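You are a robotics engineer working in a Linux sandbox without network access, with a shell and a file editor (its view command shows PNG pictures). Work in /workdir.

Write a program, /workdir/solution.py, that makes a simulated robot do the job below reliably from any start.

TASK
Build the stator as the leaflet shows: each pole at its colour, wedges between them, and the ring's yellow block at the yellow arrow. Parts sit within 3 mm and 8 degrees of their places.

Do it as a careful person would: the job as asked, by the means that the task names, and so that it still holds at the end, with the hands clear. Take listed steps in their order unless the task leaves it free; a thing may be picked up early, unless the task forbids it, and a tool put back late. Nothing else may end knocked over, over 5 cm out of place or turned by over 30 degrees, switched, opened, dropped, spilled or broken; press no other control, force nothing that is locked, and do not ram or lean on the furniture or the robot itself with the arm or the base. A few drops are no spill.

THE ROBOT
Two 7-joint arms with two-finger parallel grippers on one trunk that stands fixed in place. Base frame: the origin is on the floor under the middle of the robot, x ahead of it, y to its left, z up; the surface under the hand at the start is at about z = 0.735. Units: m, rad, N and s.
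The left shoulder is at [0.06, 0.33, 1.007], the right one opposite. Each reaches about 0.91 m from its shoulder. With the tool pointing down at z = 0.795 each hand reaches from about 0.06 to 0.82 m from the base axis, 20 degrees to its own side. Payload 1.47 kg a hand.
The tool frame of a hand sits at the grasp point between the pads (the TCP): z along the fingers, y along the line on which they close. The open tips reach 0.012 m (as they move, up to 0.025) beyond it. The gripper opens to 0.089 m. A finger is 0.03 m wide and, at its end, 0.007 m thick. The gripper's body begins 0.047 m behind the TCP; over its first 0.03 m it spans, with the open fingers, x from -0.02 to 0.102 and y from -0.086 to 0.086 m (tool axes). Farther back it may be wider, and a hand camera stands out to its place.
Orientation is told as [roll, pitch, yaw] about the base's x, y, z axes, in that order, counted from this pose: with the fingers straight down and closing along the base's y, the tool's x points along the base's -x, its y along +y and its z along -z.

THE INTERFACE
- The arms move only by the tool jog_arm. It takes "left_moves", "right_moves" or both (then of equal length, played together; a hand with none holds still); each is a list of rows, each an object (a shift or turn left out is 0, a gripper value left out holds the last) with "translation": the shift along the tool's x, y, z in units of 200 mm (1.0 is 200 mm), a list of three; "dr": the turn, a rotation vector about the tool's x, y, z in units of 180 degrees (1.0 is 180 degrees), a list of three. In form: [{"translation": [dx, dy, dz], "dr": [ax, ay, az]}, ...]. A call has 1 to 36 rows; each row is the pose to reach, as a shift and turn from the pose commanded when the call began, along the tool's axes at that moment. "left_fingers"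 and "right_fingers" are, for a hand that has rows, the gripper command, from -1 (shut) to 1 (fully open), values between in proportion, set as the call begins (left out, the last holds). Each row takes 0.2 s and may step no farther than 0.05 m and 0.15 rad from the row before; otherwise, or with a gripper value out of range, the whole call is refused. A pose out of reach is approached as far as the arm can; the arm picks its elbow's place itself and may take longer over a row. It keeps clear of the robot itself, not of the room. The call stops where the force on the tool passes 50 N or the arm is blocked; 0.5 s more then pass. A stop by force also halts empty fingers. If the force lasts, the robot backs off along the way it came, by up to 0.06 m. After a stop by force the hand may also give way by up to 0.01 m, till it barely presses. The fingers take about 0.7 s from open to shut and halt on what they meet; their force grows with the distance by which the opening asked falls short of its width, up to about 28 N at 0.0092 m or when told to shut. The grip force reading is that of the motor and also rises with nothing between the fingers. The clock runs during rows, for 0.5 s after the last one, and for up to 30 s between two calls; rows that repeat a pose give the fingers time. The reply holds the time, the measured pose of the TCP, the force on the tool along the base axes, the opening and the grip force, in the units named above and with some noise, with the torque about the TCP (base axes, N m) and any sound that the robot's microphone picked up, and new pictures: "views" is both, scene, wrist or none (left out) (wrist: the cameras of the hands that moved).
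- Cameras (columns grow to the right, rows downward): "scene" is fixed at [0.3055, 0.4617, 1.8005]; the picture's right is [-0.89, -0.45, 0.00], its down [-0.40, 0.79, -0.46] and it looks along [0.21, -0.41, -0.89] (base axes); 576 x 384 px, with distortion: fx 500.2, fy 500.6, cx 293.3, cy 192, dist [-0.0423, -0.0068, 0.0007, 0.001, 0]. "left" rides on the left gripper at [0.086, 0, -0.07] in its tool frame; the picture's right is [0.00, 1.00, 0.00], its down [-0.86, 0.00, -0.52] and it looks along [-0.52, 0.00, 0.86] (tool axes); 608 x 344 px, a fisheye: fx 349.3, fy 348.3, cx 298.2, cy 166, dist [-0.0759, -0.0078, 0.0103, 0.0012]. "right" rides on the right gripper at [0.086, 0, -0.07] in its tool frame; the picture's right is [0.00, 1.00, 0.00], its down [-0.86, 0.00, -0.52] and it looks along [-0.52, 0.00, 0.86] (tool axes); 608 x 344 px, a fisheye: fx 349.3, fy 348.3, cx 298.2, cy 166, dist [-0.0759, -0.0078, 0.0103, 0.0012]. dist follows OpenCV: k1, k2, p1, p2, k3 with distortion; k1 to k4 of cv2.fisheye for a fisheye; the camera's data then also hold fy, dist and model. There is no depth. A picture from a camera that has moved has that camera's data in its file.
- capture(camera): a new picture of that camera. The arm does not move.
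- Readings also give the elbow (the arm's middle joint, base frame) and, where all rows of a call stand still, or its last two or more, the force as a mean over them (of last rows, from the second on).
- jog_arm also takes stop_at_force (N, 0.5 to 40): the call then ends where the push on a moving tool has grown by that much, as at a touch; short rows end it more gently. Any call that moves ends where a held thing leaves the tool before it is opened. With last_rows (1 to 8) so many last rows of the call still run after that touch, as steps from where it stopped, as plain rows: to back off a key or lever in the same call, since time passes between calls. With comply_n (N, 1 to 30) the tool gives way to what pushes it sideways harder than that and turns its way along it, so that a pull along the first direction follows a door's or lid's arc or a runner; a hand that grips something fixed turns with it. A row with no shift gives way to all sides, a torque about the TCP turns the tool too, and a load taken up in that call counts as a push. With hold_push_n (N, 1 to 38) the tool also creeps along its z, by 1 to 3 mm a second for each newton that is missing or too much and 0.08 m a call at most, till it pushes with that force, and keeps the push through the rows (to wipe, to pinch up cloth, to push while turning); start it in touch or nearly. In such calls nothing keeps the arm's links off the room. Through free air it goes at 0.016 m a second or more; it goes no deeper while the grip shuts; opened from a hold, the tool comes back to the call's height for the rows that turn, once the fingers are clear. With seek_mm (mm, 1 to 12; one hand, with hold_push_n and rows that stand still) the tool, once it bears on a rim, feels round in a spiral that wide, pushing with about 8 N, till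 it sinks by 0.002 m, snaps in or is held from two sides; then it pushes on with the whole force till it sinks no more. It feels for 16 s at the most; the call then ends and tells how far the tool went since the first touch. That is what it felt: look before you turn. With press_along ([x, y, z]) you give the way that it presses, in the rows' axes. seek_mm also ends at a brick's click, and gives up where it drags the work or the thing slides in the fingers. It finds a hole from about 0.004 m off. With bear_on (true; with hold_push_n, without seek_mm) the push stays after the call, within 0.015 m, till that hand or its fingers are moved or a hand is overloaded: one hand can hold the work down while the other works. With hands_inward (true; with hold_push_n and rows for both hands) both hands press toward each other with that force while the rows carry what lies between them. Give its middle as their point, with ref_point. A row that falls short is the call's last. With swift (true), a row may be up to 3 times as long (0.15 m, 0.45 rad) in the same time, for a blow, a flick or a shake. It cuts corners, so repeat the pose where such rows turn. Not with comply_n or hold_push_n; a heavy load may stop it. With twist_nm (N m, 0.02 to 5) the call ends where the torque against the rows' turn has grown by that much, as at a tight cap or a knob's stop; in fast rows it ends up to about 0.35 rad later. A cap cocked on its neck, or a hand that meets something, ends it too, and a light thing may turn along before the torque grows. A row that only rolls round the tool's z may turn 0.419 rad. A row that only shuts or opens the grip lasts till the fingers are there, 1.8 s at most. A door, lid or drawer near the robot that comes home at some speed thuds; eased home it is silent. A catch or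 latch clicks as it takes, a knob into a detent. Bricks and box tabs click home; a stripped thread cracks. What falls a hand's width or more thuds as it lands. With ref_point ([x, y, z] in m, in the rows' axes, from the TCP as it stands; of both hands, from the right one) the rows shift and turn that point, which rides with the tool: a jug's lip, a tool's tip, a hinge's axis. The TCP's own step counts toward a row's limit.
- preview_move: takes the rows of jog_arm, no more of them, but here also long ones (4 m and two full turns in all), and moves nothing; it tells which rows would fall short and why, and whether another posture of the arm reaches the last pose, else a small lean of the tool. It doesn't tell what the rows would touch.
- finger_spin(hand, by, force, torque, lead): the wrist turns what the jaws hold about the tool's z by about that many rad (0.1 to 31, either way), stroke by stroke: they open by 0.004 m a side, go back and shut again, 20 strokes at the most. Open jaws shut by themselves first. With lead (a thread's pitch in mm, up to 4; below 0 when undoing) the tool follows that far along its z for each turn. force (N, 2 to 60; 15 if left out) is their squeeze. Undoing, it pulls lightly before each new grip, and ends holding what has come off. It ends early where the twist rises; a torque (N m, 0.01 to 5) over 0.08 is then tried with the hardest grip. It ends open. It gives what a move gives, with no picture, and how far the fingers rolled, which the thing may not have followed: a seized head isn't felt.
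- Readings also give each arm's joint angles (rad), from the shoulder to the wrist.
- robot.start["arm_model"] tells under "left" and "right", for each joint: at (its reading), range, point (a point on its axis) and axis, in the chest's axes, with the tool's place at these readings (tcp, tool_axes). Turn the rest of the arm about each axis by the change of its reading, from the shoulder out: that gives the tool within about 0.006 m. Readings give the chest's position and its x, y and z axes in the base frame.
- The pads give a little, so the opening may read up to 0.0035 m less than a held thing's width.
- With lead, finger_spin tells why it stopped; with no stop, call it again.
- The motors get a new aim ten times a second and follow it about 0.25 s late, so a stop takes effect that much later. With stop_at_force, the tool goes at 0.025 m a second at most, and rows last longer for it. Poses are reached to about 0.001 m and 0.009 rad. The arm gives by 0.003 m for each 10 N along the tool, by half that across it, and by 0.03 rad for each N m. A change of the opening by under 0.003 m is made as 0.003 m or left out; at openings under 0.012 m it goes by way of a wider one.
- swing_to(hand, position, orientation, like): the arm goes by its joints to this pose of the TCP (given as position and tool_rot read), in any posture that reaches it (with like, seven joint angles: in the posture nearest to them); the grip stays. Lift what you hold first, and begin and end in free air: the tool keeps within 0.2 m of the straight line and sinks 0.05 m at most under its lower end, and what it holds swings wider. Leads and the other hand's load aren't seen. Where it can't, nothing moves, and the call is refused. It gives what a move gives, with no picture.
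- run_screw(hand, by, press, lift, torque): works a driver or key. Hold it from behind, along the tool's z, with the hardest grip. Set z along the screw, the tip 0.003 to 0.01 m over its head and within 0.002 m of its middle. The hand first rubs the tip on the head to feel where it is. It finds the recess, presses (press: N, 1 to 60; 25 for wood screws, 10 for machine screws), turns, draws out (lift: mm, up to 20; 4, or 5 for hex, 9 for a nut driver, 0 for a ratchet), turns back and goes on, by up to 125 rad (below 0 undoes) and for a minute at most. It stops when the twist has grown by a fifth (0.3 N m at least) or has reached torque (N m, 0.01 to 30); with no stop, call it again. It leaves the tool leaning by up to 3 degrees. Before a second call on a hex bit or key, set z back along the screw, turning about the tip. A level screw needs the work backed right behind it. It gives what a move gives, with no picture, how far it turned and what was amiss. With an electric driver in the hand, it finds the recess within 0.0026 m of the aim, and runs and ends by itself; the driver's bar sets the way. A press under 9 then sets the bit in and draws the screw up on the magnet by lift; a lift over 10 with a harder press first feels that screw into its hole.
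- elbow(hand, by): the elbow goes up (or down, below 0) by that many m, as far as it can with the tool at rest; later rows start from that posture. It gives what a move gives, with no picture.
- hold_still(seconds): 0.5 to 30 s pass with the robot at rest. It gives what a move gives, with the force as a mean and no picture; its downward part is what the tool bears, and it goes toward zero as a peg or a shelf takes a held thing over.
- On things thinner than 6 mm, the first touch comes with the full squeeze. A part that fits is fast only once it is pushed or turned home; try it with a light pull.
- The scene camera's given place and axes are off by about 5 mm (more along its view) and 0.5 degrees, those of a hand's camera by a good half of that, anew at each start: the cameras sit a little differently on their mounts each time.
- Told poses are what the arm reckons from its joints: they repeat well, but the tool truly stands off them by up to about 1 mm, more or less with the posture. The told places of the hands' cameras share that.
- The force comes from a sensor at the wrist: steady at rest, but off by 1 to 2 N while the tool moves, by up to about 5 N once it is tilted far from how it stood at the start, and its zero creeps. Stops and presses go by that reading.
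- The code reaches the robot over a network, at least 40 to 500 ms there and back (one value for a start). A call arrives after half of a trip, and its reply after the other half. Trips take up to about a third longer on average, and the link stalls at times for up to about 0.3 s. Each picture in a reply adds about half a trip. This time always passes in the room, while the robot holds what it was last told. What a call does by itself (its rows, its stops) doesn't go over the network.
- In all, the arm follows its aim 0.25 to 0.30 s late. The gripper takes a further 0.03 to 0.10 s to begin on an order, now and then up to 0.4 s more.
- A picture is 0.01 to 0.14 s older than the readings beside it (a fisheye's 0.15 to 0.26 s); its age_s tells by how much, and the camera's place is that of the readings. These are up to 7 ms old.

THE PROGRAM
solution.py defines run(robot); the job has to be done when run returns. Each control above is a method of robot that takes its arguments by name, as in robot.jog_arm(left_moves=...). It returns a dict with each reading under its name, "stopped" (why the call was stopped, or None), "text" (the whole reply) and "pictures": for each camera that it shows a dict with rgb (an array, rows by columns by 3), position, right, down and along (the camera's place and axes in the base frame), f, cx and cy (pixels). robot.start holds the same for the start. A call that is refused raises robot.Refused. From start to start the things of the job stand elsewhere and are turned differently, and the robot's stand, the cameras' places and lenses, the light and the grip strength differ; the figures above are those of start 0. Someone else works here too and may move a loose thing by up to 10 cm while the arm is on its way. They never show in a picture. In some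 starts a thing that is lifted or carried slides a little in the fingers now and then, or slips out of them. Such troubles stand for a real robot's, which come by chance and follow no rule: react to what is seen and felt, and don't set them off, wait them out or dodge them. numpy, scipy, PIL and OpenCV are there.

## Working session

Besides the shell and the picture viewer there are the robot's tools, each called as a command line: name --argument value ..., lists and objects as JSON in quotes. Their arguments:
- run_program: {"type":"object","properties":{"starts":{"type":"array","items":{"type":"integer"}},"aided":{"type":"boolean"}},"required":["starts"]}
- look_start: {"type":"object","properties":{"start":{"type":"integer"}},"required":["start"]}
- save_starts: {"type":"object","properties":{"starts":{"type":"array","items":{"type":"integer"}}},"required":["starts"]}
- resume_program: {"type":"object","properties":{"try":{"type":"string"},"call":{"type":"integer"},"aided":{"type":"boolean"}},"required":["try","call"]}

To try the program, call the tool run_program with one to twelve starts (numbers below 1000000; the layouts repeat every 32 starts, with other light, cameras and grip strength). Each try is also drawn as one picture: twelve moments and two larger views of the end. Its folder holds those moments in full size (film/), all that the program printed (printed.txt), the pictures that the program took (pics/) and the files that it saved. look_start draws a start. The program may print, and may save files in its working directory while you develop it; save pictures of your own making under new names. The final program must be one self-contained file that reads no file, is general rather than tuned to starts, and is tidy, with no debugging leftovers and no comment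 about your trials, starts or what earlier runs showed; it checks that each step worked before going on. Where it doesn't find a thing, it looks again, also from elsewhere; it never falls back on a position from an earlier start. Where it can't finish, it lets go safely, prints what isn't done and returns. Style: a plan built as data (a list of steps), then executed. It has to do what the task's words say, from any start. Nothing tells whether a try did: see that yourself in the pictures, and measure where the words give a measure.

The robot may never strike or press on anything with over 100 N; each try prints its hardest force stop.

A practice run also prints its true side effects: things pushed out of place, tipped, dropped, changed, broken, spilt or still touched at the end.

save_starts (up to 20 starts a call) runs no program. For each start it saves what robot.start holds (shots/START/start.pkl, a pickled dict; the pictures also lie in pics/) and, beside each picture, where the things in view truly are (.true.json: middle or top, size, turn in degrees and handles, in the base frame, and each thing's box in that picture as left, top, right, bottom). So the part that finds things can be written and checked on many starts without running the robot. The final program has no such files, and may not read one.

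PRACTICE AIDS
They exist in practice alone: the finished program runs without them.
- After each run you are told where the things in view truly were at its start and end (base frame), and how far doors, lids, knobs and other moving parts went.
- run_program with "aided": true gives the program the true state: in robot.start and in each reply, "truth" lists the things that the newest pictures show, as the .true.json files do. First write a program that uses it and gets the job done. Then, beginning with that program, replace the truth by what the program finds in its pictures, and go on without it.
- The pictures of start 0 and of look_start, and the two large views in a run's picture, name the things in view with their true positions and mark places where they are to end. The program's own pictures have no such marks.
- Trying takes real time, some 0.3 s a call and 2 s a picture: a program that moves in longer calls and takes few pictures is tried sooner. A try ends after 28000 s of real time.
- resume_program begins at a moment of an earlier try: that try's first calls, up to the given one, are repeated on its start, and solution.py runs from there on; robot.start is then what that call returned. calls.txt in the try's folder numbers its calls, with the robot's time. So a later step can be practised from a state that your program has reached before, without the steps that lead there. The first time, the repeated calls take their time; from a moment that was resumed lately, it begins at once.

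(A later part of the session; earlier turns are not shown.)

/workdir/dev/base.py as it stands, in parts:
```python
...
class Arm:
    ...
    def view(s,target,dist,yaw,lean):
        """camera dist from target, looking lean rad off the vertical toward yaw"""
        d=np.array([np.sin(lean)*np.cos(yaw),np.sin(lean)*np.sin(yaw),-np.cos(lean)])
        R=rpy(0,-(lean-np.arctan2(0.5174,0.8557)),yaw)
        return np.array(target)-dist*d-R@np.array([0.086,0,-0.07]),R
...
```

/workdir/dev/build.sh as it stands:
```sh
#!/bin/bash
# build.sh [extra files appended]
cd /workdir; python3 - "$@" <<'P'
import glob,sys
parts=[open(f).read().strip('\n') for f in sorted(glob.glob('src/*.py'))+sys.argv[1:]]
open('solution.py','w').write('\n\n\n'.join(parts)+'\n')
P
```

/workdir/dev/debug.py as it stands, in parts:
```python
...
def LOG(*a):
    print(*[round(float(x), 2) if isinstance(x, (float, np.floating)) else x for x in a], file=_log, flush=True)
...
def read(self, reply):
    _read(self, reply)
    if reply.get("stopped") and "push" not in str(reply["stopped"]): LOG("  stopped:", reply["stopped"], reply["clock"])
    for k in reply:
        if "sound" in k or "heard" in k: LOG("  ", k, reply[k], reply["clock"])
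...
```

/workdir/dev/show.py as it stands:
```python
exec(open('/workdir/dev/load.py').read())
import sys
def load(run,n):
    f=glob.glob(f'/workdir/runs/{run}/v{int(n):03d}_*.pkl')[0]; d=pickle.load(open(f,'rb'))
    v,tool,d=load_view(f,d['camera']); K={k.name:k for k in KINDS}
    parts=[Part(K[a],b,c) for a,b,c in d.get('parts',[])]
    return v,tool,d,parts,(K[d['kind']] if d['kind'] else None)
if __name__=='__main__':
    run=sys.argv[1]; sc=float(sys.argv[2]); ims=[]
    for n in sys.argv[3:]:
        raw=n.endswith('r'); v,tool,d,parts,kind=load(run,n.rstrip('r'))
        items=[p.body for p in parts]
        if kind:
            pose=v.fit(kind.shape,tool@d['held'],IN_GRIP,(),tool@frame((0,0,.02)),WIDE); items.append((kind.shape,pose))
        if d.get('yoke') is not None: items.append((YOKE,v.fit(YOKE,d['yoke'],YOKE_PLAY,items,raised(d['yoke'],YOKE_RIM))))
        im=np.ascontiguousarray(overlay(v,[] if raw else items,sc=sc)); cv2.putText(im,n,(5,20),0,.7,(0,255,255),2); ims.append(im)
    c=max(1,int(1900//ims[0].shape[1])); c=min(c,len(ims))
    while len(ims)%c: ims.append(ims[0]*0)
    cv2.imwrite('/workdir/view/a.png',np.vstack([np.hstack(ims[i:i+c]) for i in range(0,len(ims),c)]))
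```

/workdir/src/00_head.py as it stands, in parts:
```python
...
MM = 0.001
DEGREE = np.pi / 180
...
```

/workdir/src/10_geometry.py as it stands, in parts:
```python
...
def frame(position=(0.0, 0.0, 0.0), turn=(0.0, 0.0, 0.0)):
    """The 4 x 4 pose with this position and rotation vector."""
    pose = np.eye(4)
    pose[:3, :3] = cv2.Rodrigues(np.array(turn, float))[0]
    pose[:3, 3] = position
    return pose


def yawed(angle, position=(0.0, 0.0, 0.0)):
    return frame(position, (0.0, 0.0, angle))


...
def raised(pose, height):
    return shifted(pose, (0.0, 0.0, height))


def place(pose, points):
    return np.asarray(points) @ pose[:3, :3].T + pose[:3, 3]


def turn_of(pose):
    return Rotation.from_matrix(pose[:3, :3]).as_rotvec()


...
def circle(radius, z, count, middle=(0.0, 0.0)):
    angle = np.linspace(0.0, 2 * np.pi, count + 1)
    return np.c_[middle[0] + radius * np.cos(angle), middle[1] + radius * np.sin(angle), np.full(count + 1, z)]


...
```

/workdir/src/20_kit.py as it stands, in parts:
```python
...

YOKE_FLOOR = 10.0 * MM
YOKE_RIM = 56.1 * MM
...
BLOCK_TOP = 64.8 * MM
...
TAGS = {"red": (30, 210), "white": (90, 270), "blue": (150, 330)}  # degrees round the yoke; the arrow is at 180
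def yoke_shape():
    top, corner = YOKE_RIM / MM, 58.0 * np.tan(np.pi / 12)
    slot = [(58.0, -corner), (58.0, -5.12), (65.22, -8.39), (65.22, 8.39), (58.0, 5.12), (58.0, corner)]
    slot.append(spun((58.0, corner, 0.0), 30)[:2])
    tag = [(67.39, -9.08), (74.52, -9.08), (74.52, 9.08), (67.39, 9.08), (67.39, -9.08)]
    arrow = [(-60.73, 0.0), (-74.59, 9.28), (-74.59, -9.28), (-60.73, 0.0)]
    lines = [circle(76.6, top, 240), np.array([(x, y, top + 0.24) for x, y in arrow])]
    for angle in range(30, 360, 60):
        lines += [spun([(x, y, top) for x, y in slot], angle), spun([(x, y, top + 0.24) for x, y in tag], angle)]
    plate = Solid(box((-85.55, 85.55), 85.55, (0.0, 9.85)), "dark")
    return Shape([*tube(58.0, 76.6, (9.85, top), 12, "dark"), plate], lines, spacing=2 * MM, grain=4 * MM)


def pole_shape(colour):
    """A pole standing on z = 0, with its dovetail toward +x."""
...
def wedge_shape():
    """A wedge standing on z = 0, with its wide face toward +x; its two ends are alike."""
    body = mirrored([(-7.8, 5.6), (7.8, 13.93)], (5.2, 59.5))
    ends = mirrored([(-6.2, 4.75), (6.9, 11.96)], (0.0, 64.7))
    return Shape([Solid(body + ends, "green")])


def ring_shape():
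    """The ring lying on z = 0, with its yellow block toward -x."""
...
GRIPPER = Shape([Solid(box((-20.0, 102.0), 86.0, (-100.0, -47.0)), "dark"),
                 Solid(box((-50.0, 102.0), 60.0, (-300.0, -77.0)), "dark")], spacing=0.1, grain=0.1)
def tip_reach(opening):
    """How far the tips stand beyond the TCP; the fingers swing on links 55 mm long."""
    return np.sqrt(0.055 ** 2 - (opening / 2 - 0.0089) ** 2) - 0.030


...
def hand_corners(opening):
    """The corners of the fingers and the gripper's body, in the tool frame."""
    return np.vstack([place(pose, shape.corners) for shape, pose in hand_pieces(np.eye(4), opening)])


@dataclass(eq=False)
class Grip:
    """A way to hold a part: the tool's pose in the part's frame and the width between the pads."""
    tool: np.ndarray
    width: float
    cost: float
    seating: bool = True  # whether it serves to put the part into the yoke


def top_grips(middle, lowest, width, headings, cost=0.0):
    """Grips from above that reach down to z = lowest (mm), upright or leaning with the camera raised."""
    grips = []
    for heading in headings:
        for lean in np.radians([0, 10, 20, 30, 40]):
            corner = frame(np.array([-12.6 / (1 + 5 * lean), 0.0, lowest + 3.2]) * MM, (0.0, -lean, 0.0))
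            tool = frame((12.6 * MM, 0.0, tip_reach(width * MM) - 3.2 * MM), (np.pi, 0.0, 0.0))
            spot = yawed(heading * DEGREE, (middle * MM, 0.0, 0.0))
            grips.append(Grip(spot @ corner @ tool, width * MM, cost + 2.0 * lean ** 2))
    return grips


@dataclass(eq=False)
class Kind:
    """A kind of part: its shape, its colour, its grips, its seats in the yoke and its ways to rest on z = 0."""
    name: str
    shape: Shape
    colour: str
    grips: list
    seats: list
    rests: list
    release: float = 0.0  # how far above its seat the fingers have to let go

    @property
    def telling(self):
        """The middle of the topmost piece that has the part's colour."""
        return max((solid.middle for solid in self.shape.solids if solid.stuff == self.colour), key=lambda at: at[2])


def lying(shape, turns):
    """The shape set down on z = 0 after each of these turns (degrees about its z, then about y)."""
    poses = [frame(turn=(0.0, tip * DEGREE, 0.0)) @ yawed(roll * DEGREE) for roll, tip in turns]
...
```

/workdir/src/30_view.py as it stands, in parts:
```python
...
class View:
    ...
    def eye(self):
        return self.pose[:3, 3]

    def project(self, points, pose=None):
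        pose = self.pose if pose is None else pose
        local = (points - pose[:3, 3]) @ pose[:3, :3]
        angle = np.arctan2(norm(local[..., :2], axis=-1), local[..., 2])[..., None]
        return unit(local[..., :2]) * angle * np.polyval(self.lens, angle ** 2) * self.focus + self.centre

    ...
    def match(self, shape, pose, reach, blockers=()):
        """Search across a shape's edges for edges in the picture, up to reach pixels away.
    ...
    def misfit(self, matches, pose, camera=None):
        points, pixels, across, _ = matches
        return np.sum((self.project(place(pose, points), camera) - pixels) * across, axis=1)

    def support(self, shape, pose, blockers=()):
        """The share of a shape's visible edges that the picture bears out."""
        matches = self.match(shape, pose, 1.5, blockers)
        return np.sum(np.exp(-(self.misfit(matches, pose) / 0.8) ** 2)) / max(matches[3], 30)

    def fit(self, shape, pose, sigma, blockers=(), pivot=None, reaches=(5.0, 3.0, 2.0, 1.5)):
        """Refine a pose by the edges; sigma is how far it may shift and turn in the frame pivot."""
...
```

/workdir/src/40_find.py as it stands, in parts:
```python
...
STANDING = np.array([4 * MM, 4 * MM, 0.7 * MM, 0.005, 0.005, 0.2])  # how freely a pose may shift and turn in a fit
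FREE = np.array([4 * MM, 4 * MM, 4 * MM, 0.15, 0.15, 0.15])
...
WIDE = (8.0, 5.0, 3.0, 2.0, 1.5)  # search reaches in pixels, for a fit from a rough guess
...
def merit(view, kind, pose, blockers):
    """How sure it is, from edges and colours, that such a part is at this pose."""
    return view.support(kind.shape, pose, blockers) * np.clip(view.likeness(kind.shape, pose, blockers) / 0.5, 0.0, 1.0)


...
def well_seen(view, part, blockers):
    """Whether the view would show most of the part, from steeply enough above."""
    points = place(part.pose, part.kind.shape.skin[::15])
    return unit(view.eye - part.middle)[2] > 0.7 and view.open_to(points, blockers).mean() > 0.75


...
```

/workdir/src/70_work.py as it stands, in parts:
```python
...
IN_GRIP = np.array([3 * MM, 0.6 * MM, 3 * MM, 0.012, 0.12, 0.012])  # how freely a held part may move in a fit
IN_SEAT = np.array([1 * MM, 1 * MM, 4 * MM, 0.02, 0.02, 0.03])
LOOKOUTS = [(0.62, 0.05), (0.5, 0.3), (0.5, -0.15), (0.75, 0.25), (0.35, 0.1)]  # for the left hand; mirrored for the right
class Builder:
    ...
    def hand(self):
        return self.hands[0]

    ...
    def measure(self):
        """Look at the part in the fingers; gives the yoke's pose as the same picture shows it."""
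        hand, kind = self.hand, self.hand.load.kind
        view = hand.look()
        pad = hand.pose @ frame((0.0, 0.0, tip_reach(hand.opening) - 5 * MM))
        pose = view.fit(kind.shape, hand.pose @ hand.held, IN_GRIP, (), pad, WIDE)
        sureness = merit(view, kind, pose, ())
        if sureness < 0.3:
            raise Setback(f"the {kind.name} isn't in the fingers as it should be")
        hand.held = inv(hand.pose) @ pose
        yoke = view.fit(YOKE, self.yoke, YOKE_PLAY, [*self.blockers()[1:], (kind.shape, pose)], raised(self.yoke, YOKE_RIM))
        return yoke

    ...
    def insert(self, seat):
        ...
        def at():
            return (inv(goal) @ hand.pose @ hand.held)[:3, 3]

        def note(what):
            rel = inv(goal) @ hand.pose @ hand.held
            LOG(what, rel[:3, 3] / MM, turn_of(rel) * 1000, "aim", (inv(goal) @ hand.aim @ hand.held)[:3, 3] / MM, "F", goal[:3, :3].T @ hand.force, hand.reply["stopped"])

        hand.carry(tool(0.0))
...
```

View /workdir/view/a.png

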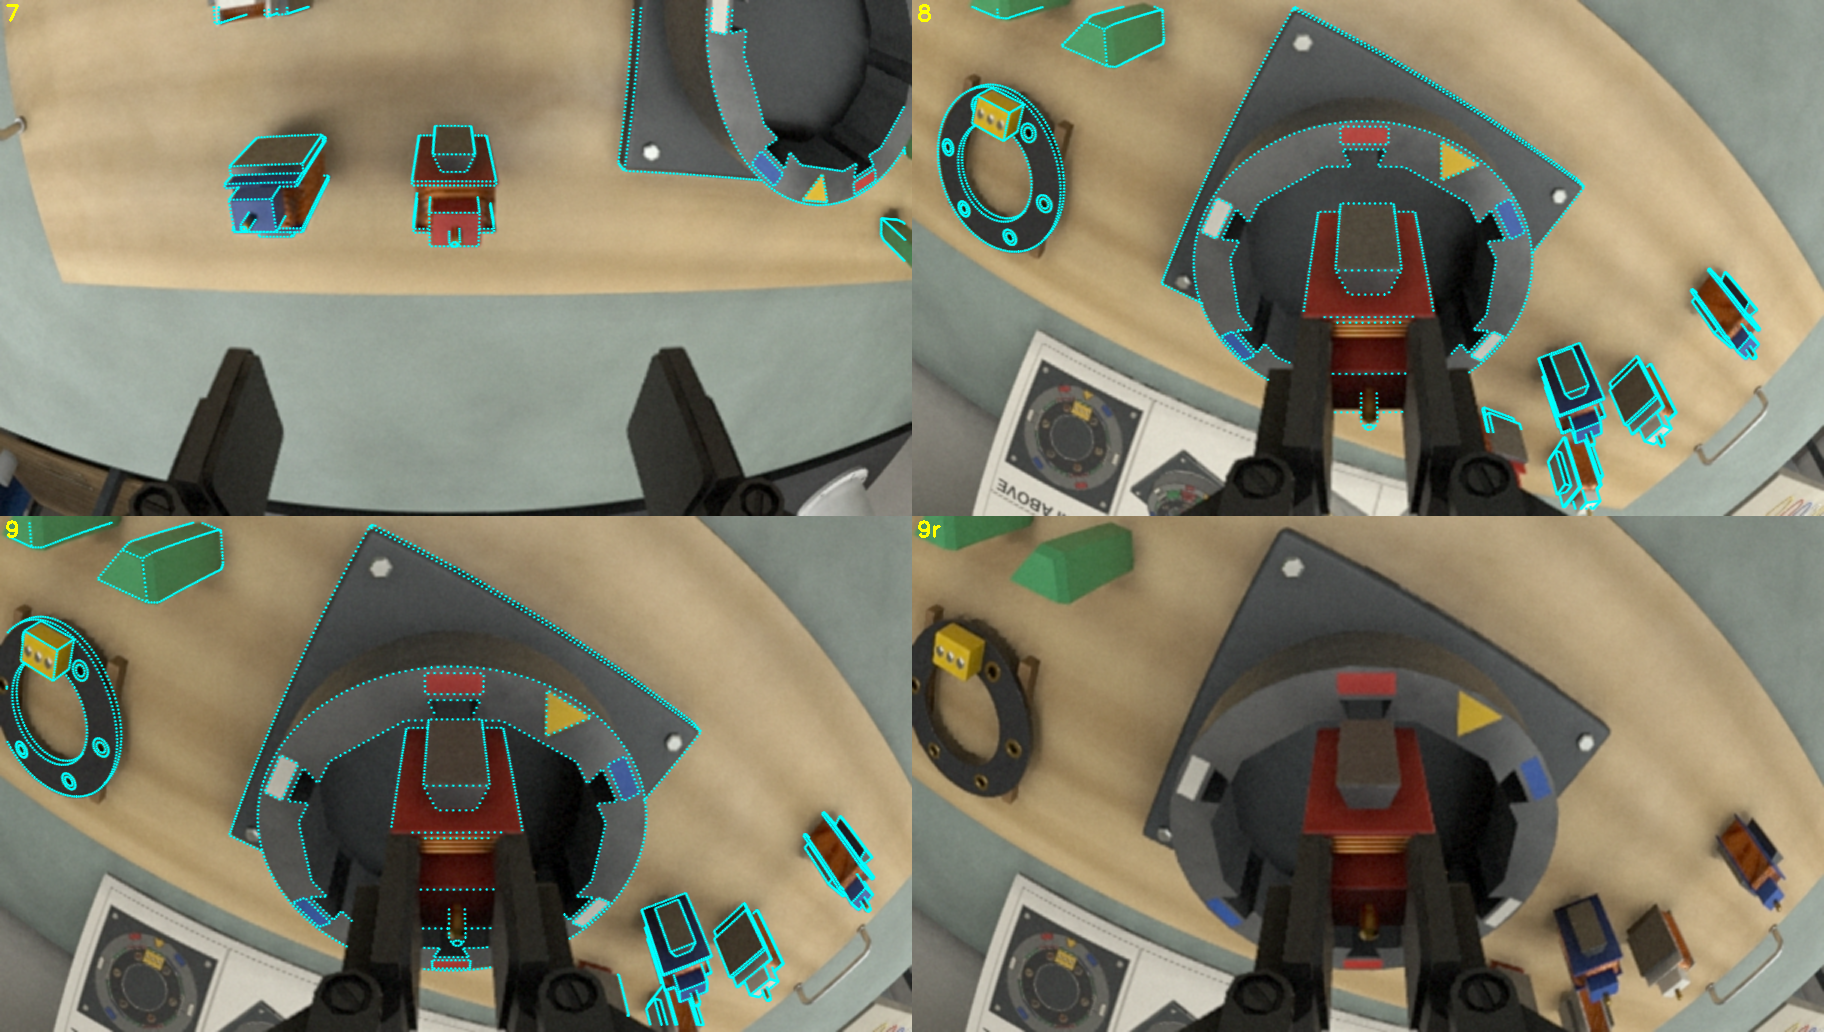

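```bash
cd /workdir; cat > dev/t6.py <<'P'
import sys; sys.argv=['x']; __name__='x'
exec(open('/workdir/dev/show.py').read())
np.set_printoptions(precision=2,suppress=True,linewidth=150)
v,tool,d,parts,kind=load('008_start0',8); held0=d['held']
ims=[]
for n in (8,9):
    v,tool,d,parts,kind=load('008_start0',n)
    for sig in (IN_GRIP,IN_GRIP*(1,1,.02,1,1,1),IN_GRIP*(1,1,.02,1,.02,1)):
        pad=tool@frame((0,0,.02))
        pose=v.fit(kind.shape,tool@held0,sig,(),pad,WIDE)
        ch=inv(pad)@pose@inv(tool@held0)@pad
        m=v.match(kind.shape,pose,1.5); r=v.misfit(m,pose)
        print(n,ch[:3,3]/MM,turn_of(ch)*1000,v.support(kind.shape,pose),np.median(abs(r)))
    m=v.match(kind.shape,pose,2.5); r=v.misfit(m,pose)
    sc=6; x0,y0=240,120
    im=cv2.resize((255*(v.rgb[y0:y0+170,x0:x0+130].clip(0,255)/255)**.6).astype(np.uint8),None,fx=sc,fy=sc,interpolation=cv2.INTER_CUBIC)[:,:,::-1].copy()
    for u,w in zip(v.project(place(pose,m[0])),m[1]):
        f=lambda u:tuple(np.round(((u-(x0,y0)+.5)*sc-.5)*16).astype(int))
        cv2.circle(im,f(u),20,(255,255,0),-1,cv2.LINE_AA,4); cv2.circle(im,f(w),20,(0,255,0),-1,cv2.LINE_AA,4)
    ims.append(im)
cv2.imwrite('view/a.png',np.hstack(ims))
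v,tool,d,parts,kind=load('008_start0',7)
for p in parts:
    if p.kind in POLES and well_seen(v,p,[]):
        a=v.fit(p.kind.shape,p.pose,STANDING,(),None,WIDE); b=v.fit(p.kind.shape,p.pose,FREE,(),None,WIDE)
        print(p.kind.name,a[:3,3]/MM,b[:3,3]/MM,turn_of(b)*1000)
P
python3 dev/t6.py
```

```text
8 [ 0.19 -0.06 -1.35] [-1.35  6.39 -2.95] 0.665083959847011 0.4004419296974003
8 [-0.94 -0.05 -0.  ] [-0.57 17.32 -1.77] 0.6389796939450838 0.40060737729043605
8 [-0.14 -0.07 -0.01] [-0.7  -0.07 -1.3 ] 0.6873374026973478 0.38715615123450803
9 [ 0.36 -0.08 -1.46] [-2.    4.38 -2.55] 0.6578580325243029 0.3918283432718464
9 [-0.9  -0.16 -0.  ] [-1.54 16.1   0.18] 0.62402869921735 0.4135211817914985
9 [-0.12 -0.1  -0.  ] [-0.22 -0.23 -0.18] 0.6792438405517376 0.3663034737104306
red pole [518.61 215.73 746.93] [518.64 215.81 746.74] [ 0.87 -3.59 -0.92]
blue pole [514.31 290.72 746.81] [514.3  290.68 746.77] [   1.29    3.13 3128.6 ]
```

View /workdir/view/a.png

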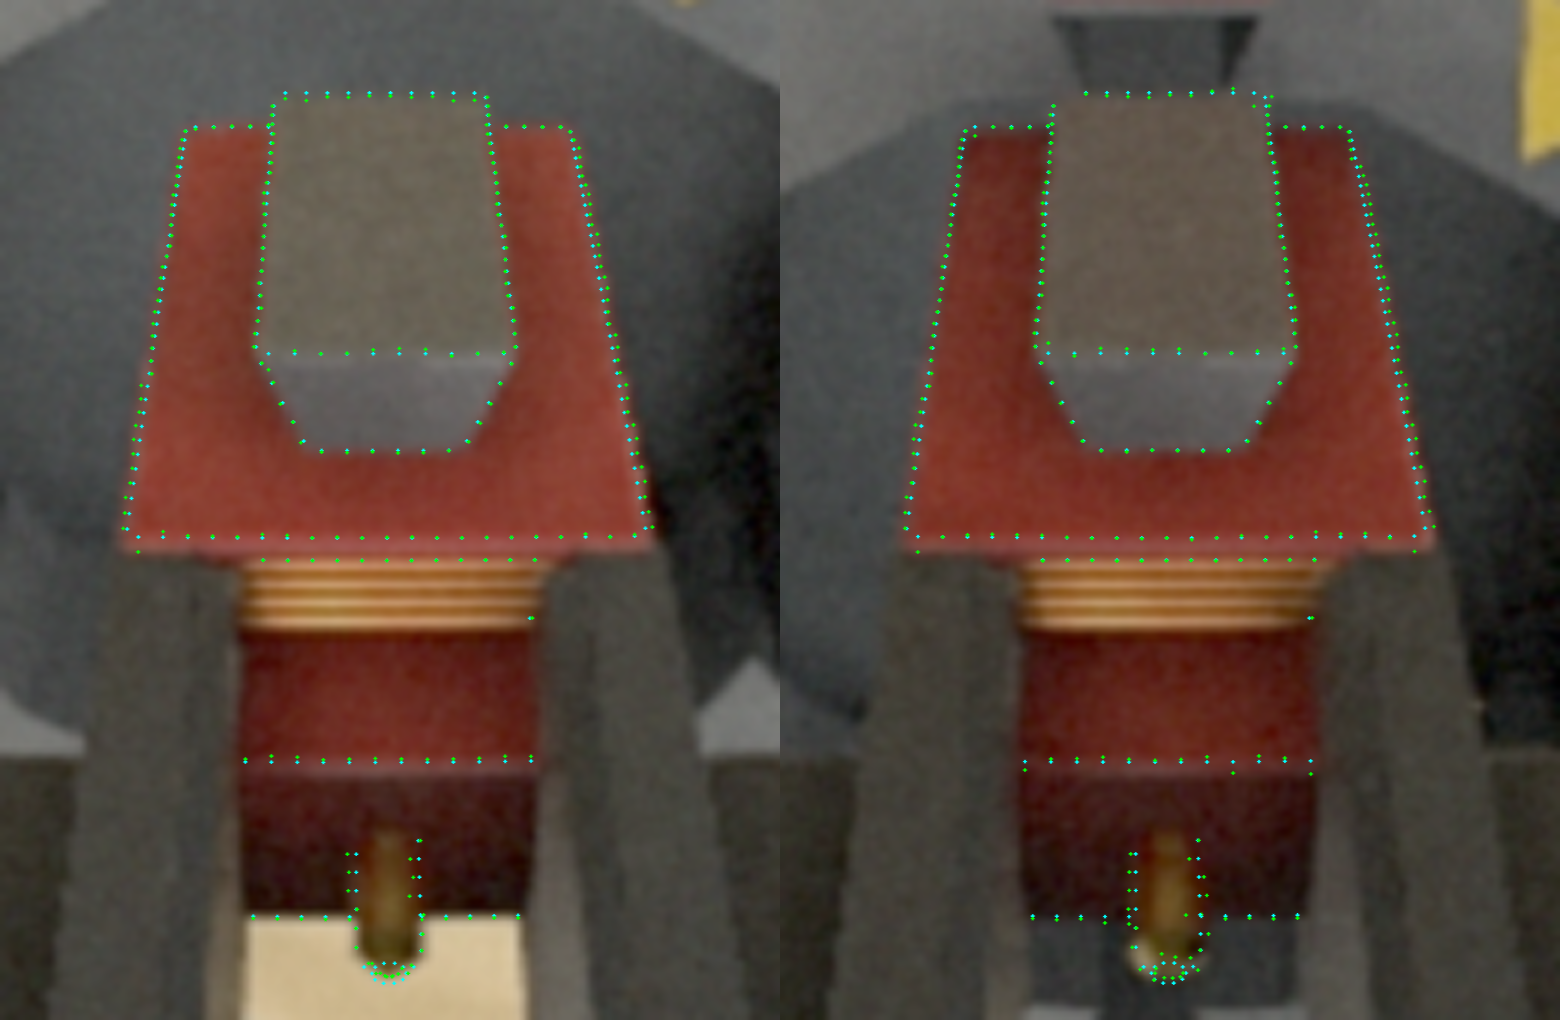

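```bash
cd /workdir; python3 - <<'P'
s=open('src/20_kit.py').read()
s=s.replace("YOKE_FLOOR = 10.0 * MM","YOKE_FLOOR = 12.0 * MM").replace('9.85, top), 12','9.85, top), 12')
open('src/20_kit.py','w').write(s)
s=open('src/70_work.py').read()
s=s.replace('''        pose = view.fit(kind.shape, hand.pose @ hand.held, IN_GRIP, (), pad, WIDE)
        sureness = merit(view, kind, pose, ())
''','''        pose = view.fit(kind.shape, hand.pose @ hand.held, AS_GRIPPED, (), pad)
        sureness = merit(view, kind, pose, ())
        LOG("  tight", sureness, view.support(kind.shape, pose))
        for slide, swing in product((0.0, 4 * MM, 8 * MM), (0.0, -0.15, 0.15)):
            guess = pad @ frame(turn=(0.0, swing, 0.0)) @ inv(pad) @ hand.pose @ hand.held
            slid = view.fit(kind.shape, raised(guess, -slide), IN_GRIP, (), pad, WIDE[1:])
            if merit(view, kind, slid, ()) - 0.08 > sureness:
                pose, sureness = slid, merit(view, kind, slid, ()) - 0.08
                LOG("  loose", sureness + 0.08)
''')
s=s.replace("IN_SEAT =","AS_GRIPPED = np.array([0.4 * MM, 0.4 * MM, 0.2 * MM, 0.004, 0.004, 0.008])\nIN_SEAT =")
s=s.replace('hand.reply["stopped"])\n','bool(hand.reply["stopped"]))\n')
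open('src/70_work.py','w').write(s)
s=open('dev/debug.py').read()
s=s.replace('"push" not in','"changed by as much" not in')
open('dev/debug.py','w').write(s)
P
dev/build.sh dev/debug.py
```

```text
(no output)
```

run_program --starts '[0]'

```text
start 0: the program crashed; ended at 170 s after 98 calls; force stops 0; side effects: none; picture: runs/009_start0/film.png
truly, at the start (base frame, m): red wound pole middle [0.518, 0.215, 0.784], turned -90.0 degrees; green slot wedge middle [0.487, -0.1, 0.78], turned -90.0 degrees; white wound pole middle [0.607, 0.292, 0.784], turned 0.0 degrees; green slot wedge middle [0.487, -0.162, 0.78], turned -90.0 degrees; blue wound pole middle [0.515, 0.29, 0.784], turned 90.0 degrees; green slot wedge middle [0.487, -0.224, 0.78], turned -90.0 degrees; red wound pole middle [0.698, 0.215, 0.784], turned -90.0 degrees; green slot wedge middle [0.552, -0.1, 0.78], turned -90.0 degrees; white wound pole middle [0.698, 0.307, 0.784], turned -157.0 degrees; green slot wedge middle [0.552, -0.162, 0.78], turned -90.0 degrees; blue wound pole middle [0.622, 0.22, 0.784], turned 143.0 degrees; green slot wedge middle [0.552, -0.224, 0.78], turned -90.0 degrees; connection ring middle [0.672, -0.165, 0.767], turned -90.0 degrees; stator yoke middle [0.602, 0.05, 0.775], turned -90.0 degrees; stator kit board middle [0.602, 0.05, 0.757], turned -90.0 degrees
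truly, at the end (base frame, m): red wound pole middle [0.56, 0.026, 0.796], turned 120.0 degrees; green slot wedge middle [0.487, -0.1, 0.78], turned -90.0 degrees; white wound pole middle [0.602, 0.099, 0.796], turned 0.0 degrees; green slot wedge middle [0.487, -0.162, 0.78], turned -90.0 degrees; blue wound pole middle [0.515, 0.29, 0.784], turned 90.0 degrees; green slot wedge middle [0.487, -0.224, 0.78], turned -90.0 degrees; red wound pole middle [0.644, 0.074, 0.796], turned -60.0 degrees; green slot wedge middle [0.552, -0.1, 0.78], turned -90.0 degrees; white wound pole middle [0.638, 0.282, 0.763], turned 116.0 degrees; green slot wedge middle [0.552, -0.162, 0.78], turned -90.0 degrees; blue wound pole middle [0.622, 0.22, 0.784], turned 143.0 degrees; green slot wedge middle [0.552, -0.224, 0.78], turned -90.0 degrees; connection ring middle [0.672, -0.165, 0.767], turned -90.0 degrees; stator leaflet middle [0.902, 0.09, 0.868], turned -90.0 degrees; stator yoke middle [0.602, 0.05, 0.775], turned -90.0 degrees; stator kit board middle [0.602, 0.05, 0.757], turned -90.0 degrees
Traceback (most recent call last):
  File "solution.py", line 1158, in run
    builder.seat_one(kind)
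    ~~~~~~~~~~~~~~~~^^^^^^
  File "solution.py", line 1149, in seat_one
    return self.insert(move.seat)
           ~~~~~~~~~~~^^^^^^^^^^^
  File "solution.py", line 1103, in insert
    hand.carry(tool(0.0))
    ~~~~~~~~~~^^^^^^^^^^^
  File "solution.py", line 800, in carry
    raise Setback(f"the {self.side} hand didn't get there ({self.reply['stopped'] or 'out of reach'})")
<run_path>.Setback: the left hand didn't get there (stopped in row 5 (left hand): the held thing left the tool; the commanded pose is now the measured one)
```

```bash
cd /workdir; cat runs/009_start0/log.txt
```

```text
  [v001] t=10.1
  [v002] t=15.0
  [v003] t=20.3
  [v004] t=25.1
  [v005] t=29.6
  [v006] t=36.3
== red pole left 1 0.7 36.3
  [v007] t=44.6
  [v008] t=63.3
  tight 0.53 0.53
  loose 0.73
  loose 0.73
  held moved [ 1.1 -0.1  1.9] [ -5.4 -26.4   0.5] yoke [ 0.  -0.   0.1] [-0.7  1.9 -0.2] w 18.1
high [-0.6 -0.3 82.8] [-6.  32.4  1.7] aim [-0.2 -0.4 82.9] F [ 0.1 -0.1 -1.5] False
low0 [-0.7  0.2 47. ] [ 1.1 -3.6 -0.3] aim [-1.  -0.  47.1] F [-0.1  0.1 -1.1] False
  [v009] t=67.0
  tight 0.74 0.74
  held moved [-0.  0. -0.] [ 0.2  0.4 -0.5] yoke [-0.1  0.2  0.2] [ 0.5  0.9 -0.1] w 18.1
low [-1.1  0.1 47.1] [ 1.8 -4.4  1.1] aim [-1.1  0.3 47.1] F [-0.1  0.  -1.5] False
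in [-0.9  0.4 38.8] [ 3.8 -4.4  0.2] aim [-1.  -0.  38.6] F [-0.1 -0.  -1.5] False
out [ 0.6  0.2 39. ] [ 1.8 -2.4  0.1] aim [ 1.   0.  38.6] F [-0.7 -0.  -1.6] False
slot [ 0.6  0.  28.7] [ 1.8 -4.4  0.1] aim [ 1.   0.  29.1] F [-0.7  0.  -1.4] False
down [0.8 0.2 1.1] [ 1.8 -4.4  0.1] aim [ 0.1 -0.   1. ] F [-0.1  0.1 -1.5] True
  [v010] t=77.3
check [0.2 0.3 0.1] [ 1.3  3.3 -4.2] 0.68
== red pole left 0 0.9 77.3
  [v011] t=85.2
  [v012] t=99.2
  tight 0.75 0.75
  held moved [0.  0.1 0. ] [-2.1 -0.2 -1.3] yoke [-0.1  0.   0.2] [ 1.1 -0.9 -0.8] w 18.1
high [-0.3 -0.4 84.8] [-4.   2.3 -2.6] aim [ 0.2 -0.2 84.9] F [ 0.1 -0.2 -1.3] False
low0 [-1.   0.5 47.1] [-2.   2.3 -2.3] aim [-1.  -0.  47.1] F [-0.  -0.2 -1.4] False
  [v013] t=102.9
  tight 0.71 0.71
  held moved [-0.  -0.1 -0. ] [-1.8  0.2 -1.8] yoke [-0.4  0.   0.2] [ 0.3  0.2 -0.8] w 18.1
low [-1.  -0.  47.6] [-5.9  0.8 -1.1] aim [-0.9 -0.2 47.2] F [ 0.  -0.2 -1.4] False
in [-0.6 -0.  38.5] [-3.9  0.8 -0.8] aim [-1.   0.  38.6] F [ 0.  -0.  -1.5] False
out [ 0.3 -0.2 38.4] [-3.9  5.8  0.2] aim [ 1.  -0.  38.6] F [-1.   0.1 -1.7] False
slot [ 0.3 -0.4 29.7] [-3.9  1.8  0.2] aim [ 1.   0.  29.1] F [-0.7 -0.  -1.1] False
down [ 0.2 -0.6 -0. ] [-3.9 -0.2 -1.8] aim [-0. -0. -2.] F [-0.6 -0.   2. ] False
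  [v014] t=113.4
check [ 0.3 -0.   1. ] [6.4 5.8 5.8] 0.66
== white pole left 0 0.7 113.4
  [v015] t=121.0
  [v016] t=135.8
  tight 0.57 0.66
  held moved [ 0.3 -0.1  0. ] [ 1.1  0.6 -0.5] yoke [-0.3 -0.5  0.2] [-1.1  1.4 -0.7] w 18.1
high [ 0.7  0.4 85.3] [-1.5  1.2 -1.4] aim [ 0.8  0.1 84.9] F [ 0.1 -0.2 -1.4] False
low0 [-0.8  0.3 46.5] [-1.5  1.2 -1.4] aim [-1.   0.  47.1] F [ 0.1 -0.1 -1.2] False
  [v017] t=139.5
  tight 0.6 0.67
  held moved [ 0.1  0.  -0. ] [0.2 0.  0.1] yoke [-0.4 -0.4 -0.1] [-1.4  1.1 -0.9] w 18.1
low [-0.8  0.1 47.1] [-1.   0.9 -1.3] aim [-1.  -0.1 47.3] F [ 0.1 -0.2 -1.3] False
in [-0.8 -0.2 38.4] [-1.   0.9 -1.3] aim [-1.   0.  38.6] F [ 0.3 -0.1 -1.4] False
out [ 0.5 -0.5 39.1] [-1.   0.9 -1.3] aim [ 1.   0.  38.6] F [-0.2 -0.1 -1.5] False
slot [ 0.7  0.1 28.7] [-1.   0.9 -0.3] aim [ 1.   0.  29.1] F [-0.5 -0.1 -1.5] False
down [0.1 0.  0. ] [-1.  -0.1 -1.3] aim [-0.  0. -2.] F [0.9 1.3 3.4] False
  [v018] t=150.6
check [0.3 0.6 1.1] [ 3.  10.8 -6.2] 0.58
== white pole left 1 0.9 150.6
  [v019] t=159.5
  stopped: stopped in row 5 (left hand): the held thing left the tool; the commanded pose is now the measured one 169.9
```

```bash
cd /workdir; ls runs/009_start0/film; tail -12 runs/009_start0/calls.txt; nproc; uptime
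```

```text
00_0s.png
01_11s.png
02_33s.png
03_45s.png
04_56s.png
05_74s.png
06_84s.png
07_102s.png
08_117s.png
09_131s.png
10_157s.png
11_170s.png
87 150.6 s jog_arm
88 152.2 s jog_arm
89 156.6 s swing_to
90 158.6 s jog_arm
91 159.5 s jog_arm
92 161.6 s jog_arm
93 162.6 s jog_arm
94 163.8 s jog_arm
95 164.8 s jog_arm
96 166.6 s jog_arm
97 168.2 s jog_arm
98 169.9 s jog_arm
2
 11:29:17 up  1:15,  0 users,  load average: 0.00, 0.13, 0.28
```

View /workdir/runs/009_start0/film.png

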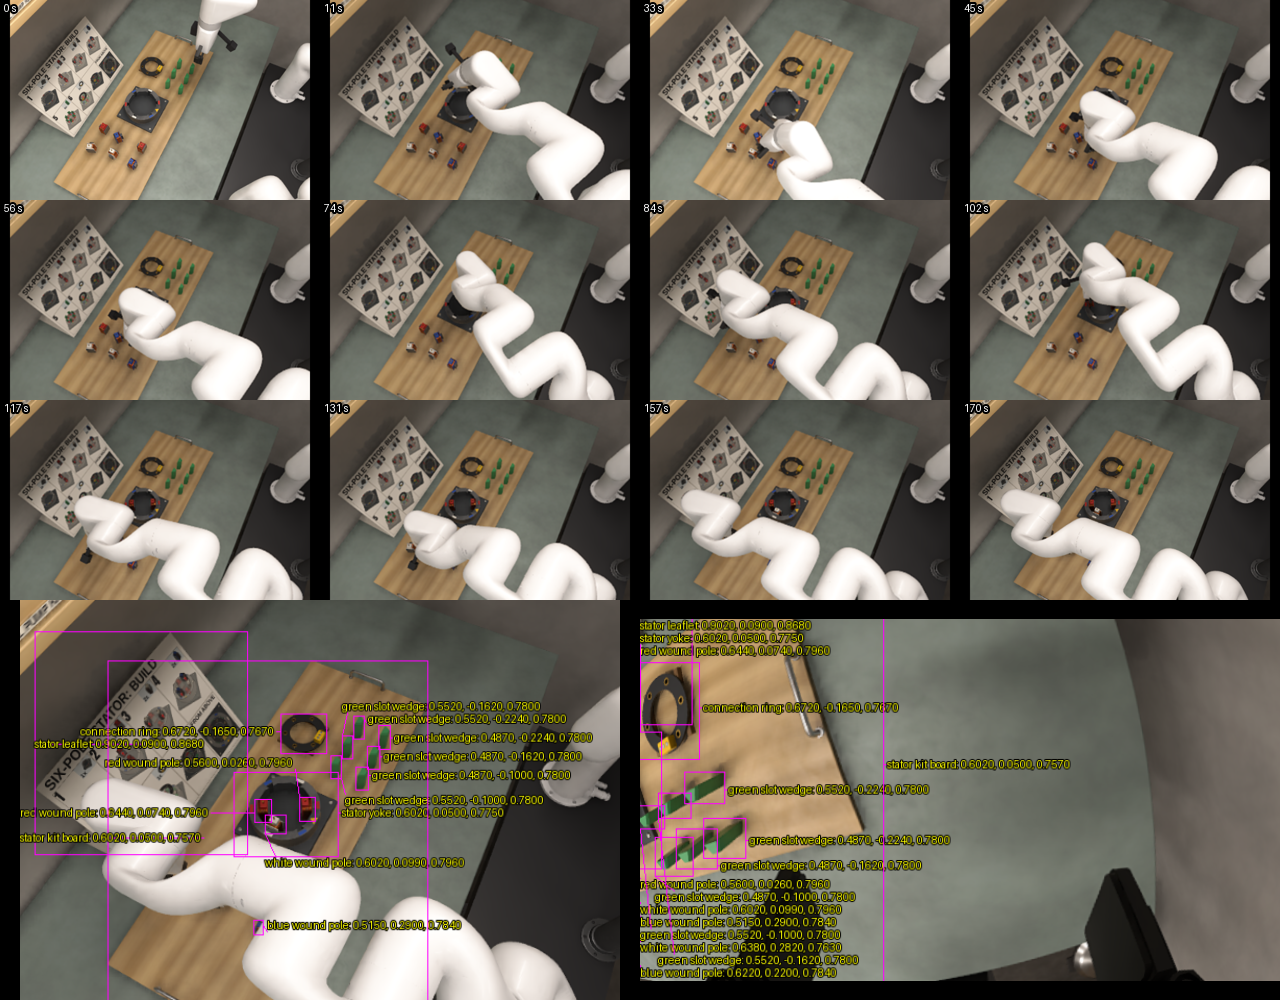

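```bash
cd /workdir; python3 - <<'P'
s=open('src/20_kit.py').read()
a=s.index('@dataclass(eq=False)\nclass Grip'); b=s.index('@dataclass(eq=False)\nclass Part')
s=s[:a]+'''@dataclass(eq=False)
class Grip:
    """A way to hold a part: the tool's pose in the part's frame and the width between the pads."""
    tool: np.ndarray
    width: float
    cost: float
    seating: bool  # whether it serves to put the part into the yoke


def reaching_down(spot, lean, width):
    """The tool whose pads reach down to the spot's origin, leaning with its camera (on the +x side) raised."""
    side = np.copysign(12.6 * MM, lean)
    corner = frame((-side / (1 + 5 * abs(lean)), 0.0, 3.2 * MM), (0.0, -lean, 0.0))
    return spot @ corner @ frame((side, 0.0, tip_reach(width) - 3.2 * MM), (np.pi, 0.0, 0.0))


def top_grips(x, z, width, headings, cost=0.0):
    """Grips on a standing part that reach down to (x, 0, z), in mm."""
    return [Grip(reaching_down(yawed(heading, (x * MM, 0.0, z * MM)), lean, width * MM), width * MM,
                 cost + lean ** 2, True)
            for heading in np.radians(headings) for lean in np.radians([0, 10, 20, 30, 40])]


def side_grips(shape, rests, along):
    """Grips across a part that lies with its top toward +x, that far (mm) from its foot."""
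    grips = []
    for rest in rests:
        points = place(rest, shape.skin)
        across = points[points[:, 2] > 2 * MM, 1]
        middle, width = (across.min() + across.max()) / 2, np.ptp(across)
        for heading, lean in [(0, 0), (180, 0), (0, -30), (0, -15), (180, 50), (180, 60)]:
            tool = reaching_down(yawed(heading * DEGREE, (along * MM, middle, 1.5 * MM)), lean * DEGREE, width)
            grips.append(Grip(inv(rest) @ tool, width, 1.0 + (lean * DEGREE) ** 2, False))
    return grips


def resting(shape, roll, tip):
    """The shape set down on z = 0, after a turn about its own axis and then about y (degrees)."""
    pose = frame(turn=(0.0, tip * DEGREE, 0.0)) @ yawed(roll * DEGREE)
    return raised(pose, -place(pose, shape.corners)[:, 2].min())


def seats_round(angles, radius):
    return [yawed(angle * DEGREE) @ frame((radius * MM, 0.0, YOKE_FLOOR)) for angle in angles]


@dataclass(eq=False)
class Kind:
    """A kind of part."""
    name: str
    shape: Shape
    colour: str
    grips: list
    rests: list  # its ways to rest on z = 0, the usual one first
    seats: list  # in the yoke's frame
    way_in: list  # (outward, up) from the seat to where the fingers let go, in mm
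    twins: tuple = (np.eye(4),)  # turns that leave it looking the same

    @property
    def telling(self):
        """The middle of the topmost piece that has the part's colour."""
        return max((solid.middle for solid in self.shape.solids if solid.stuff == self.colour), key=lambda at: at[2])

    @property
    def release(self):
        return max(0.0, self.way_in[-1][1] * MM)


def pole_kind(colour):
    """A pole's flange dips in clear of the wall, and is then laid against it to guide the dovetail in."""
    shape = pole_shape(colour)
    lying = [resting(shape, roll, 90) for roll in (0, 46, 90, 180, 270, 314)]
    grips = top_grips(-4.87, 54.5, 18.0, (0, 180)) + top_grips(-4.87, 54.5, 14.0, (90, 270), cost=0.2)
    return Kind(f"{colour} pole", shape, colour, grips + side_grips(shape, lying, 33.0), [np.eye(4), *lying],
                seats_round(TAGS[colour], 48.87), [(-1.0, 47.0), (-1.0, 41.0), (0.7, 39.0), (0.7, 30.0), (0.0, -2.0)])


def wedge_kind():
    """A wedge is let go before the inner finger meets the poles, and slides home by itself or is pushed."""
    shape = wedge_shape()
    lying = [resting(shape, roll, 90) for roll in (0, 118.1, 180, 241.9)]
    return Kind("wedge", shape, "green", top_grips(0.0, 51.0, 15.6, (90, 270)) + side_grips(shape, lying, 38.0),
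                [np.eye(4), *lying], seats_round(range(0, 360, 60), 49.3), [(0.0, 68.0), (0.0, 16.0)],
                (np.eye(4), frame((0.0, 0.0, 64.7 * MM), (np.pi, 0.0, 0.0))))


def ring_kind():
    """The ring waits on rails."""
    return Kind("ring", ring_shape(), "yellow", top_grips(-44.0, 6.5, 17.6, (90, 270)),
                [raised(np.eye(4), 10 * MM), np.eye(4)], [raised(np.eye(4), YOKE_FLOOR + BLOCK_TOP)],
                [(0.0, 14.0), (0.0, -2.0)])


RED, WHITE, BLUE = [pole_kind(colour) for colour in TAGS]
WEDGE, RING = wedge_kind(), ring_kind()
KINDS = [RED, WHITE, BLUE, WEDGE, RING]


'''+s[b:]
open('src/20_kit.py','w').write(s)
P
cat > dev/t7.py <<'P'
exec(open('/workdir/dev/load.py').read())
# stable rests from the convex hull
for k,com in ((RED,(-2.5,0,27)),(WEDGE,(1.1,0,32.3))):
    h=ConvexHull(k.shape.corners); eq=np.unique(h.equations.round(4),axis=0); c=np.array(com)*MM
    for e in eq:
        on=k.shape.corners[abs(k.shape.corners@e[:3]+e[3])<2e-4]
        p=c-(c@e[:3]+e[3])*e[:3]
        try: hh=ConvexHull(np.vstack([on,on-e[:3]*0.05,on+e[:3]*.05])); d=-(hh.equations[:,:3]@p+hh.equations[:,3]).max()
        except Exception: continue
        if d>0: print(k.name,e[:3],'roll',round(-np.degrees(np.arctan2(e[1],e[0])),1),'margin',round(d/MM,1),'h',round(-(c@e[:3]+e[3])/MM,1))
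for k in (RED,WEDGE):
    print([round(g.width/MM,1) for g in k.grips if not g.seating][::6])
    for g in [g for g in k.grips if not g.seating][:6]:
        print([round(place(r@g.tool,hand_corners(g.width+.012))[:,2].min()/MM,1) for r in k.rests[:2]], [round(place(r@g.tool,GRIPPER.corners)[:,2].min()/MM,1) for r in k.rests[:2]],g.tool[2,2].round(2))
P
python3 dev/t7.py
```

```text
red pole [-1. -0. -0.] roll 180.0 margin 16.0 h 14.3
red pole [ 0.  0. -1.] roll -0.0 margin 10.4 h 27.0
red pole [ 0.0264 -0.9997 -0.    ] roll 88.5 margin 10.8 h 15.7
red pole [ 0.0264  0.9997 -0.    ] roll -88.5 margin 10.8 h 15.7
red pole [ 0.7209 -0.6931 -0.    ] roll 43.9 margin 3.3 h 18.8
red pole [ 0.7209  0.6931 -0.    ] roll -43.9 margin 3.3 h 18.8
red pole [1. 0. 0.] roll -0.0 margin 7.9 h 18.5
wedge [-1.  0. -0.] roll -180.0 margin 5.6 h 8.9
wedge [-0.471  -0.8821 -0.    ] roll 118.1 margin 5.2 h 9.1
wedge [-0.471   0.8821 -0.    ] roll -118.1 margin 5.2 h 9.1
wedge [-0. -0. -1.] roll 180.0 margin 5.8 h 32.3
wedge [-0.  0.  1.] roll -180.0 margin 5.8 h 32.4
wedge [1. 0. 0.] roll -0.0 margin 13.9 h 6.7
[np.float64(31.9), np.float64(40.2), np.float64(32.8), np.float64(31.9), np.float64(32.8), np.float64(40.2)]
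[np.float64(-17.0), np.float64(2.6)] [np.float64(-17.0), np.float64(73.0)] -0.0
[np.float64(-69.0), np.float64(2.6)] [np.float64(-69.0), np.float64(73.0)] -0.0
[np.float64(12.1), np.float64(2.6)] [np.float64(31.4), np.float64(19.2)] -0.5
[np.float64(3.4), np.float64(2.7)] [np.float64(3.4), np.float64(47.6)] -0.26
[np.float64(14.0), np.float64(2.2)] [np.float64(14.0), np.float64(39.3)] -0.77
[np.float64(20.3), np.float64(2.2)] [np.float64(36.9), np.float64(21.5)] -0.87
[np.float64(25.7), np.float64(21.9), np.float64(27.9), np.float64(21.7)]
[np.float64(-12.0), np.float64(2.3)] [np.float64(-12.0), np.float64(73.4)] -0.0
[np.float64(-64.0), np.float64(2.3)] [np.float64(-64.0), np.float64(73.4)] -0.0
[np.float64(16.9), np.float64(2.3)] [np.float64(36.6), np.float64(19.5)] -0.5
[np.float64(8.5), np.float64(2.3)] [np.float64(8.5), np.float64(47.9)] -0.26
[np.float64(19.3), np.float64(2.0)] [np.float64(19.3), np.float64(39.5)] -0.77
[np.float64(25.0), np.float64(2.0)] [np.float64(42.2), np.float64(21.6)] -0.87
```

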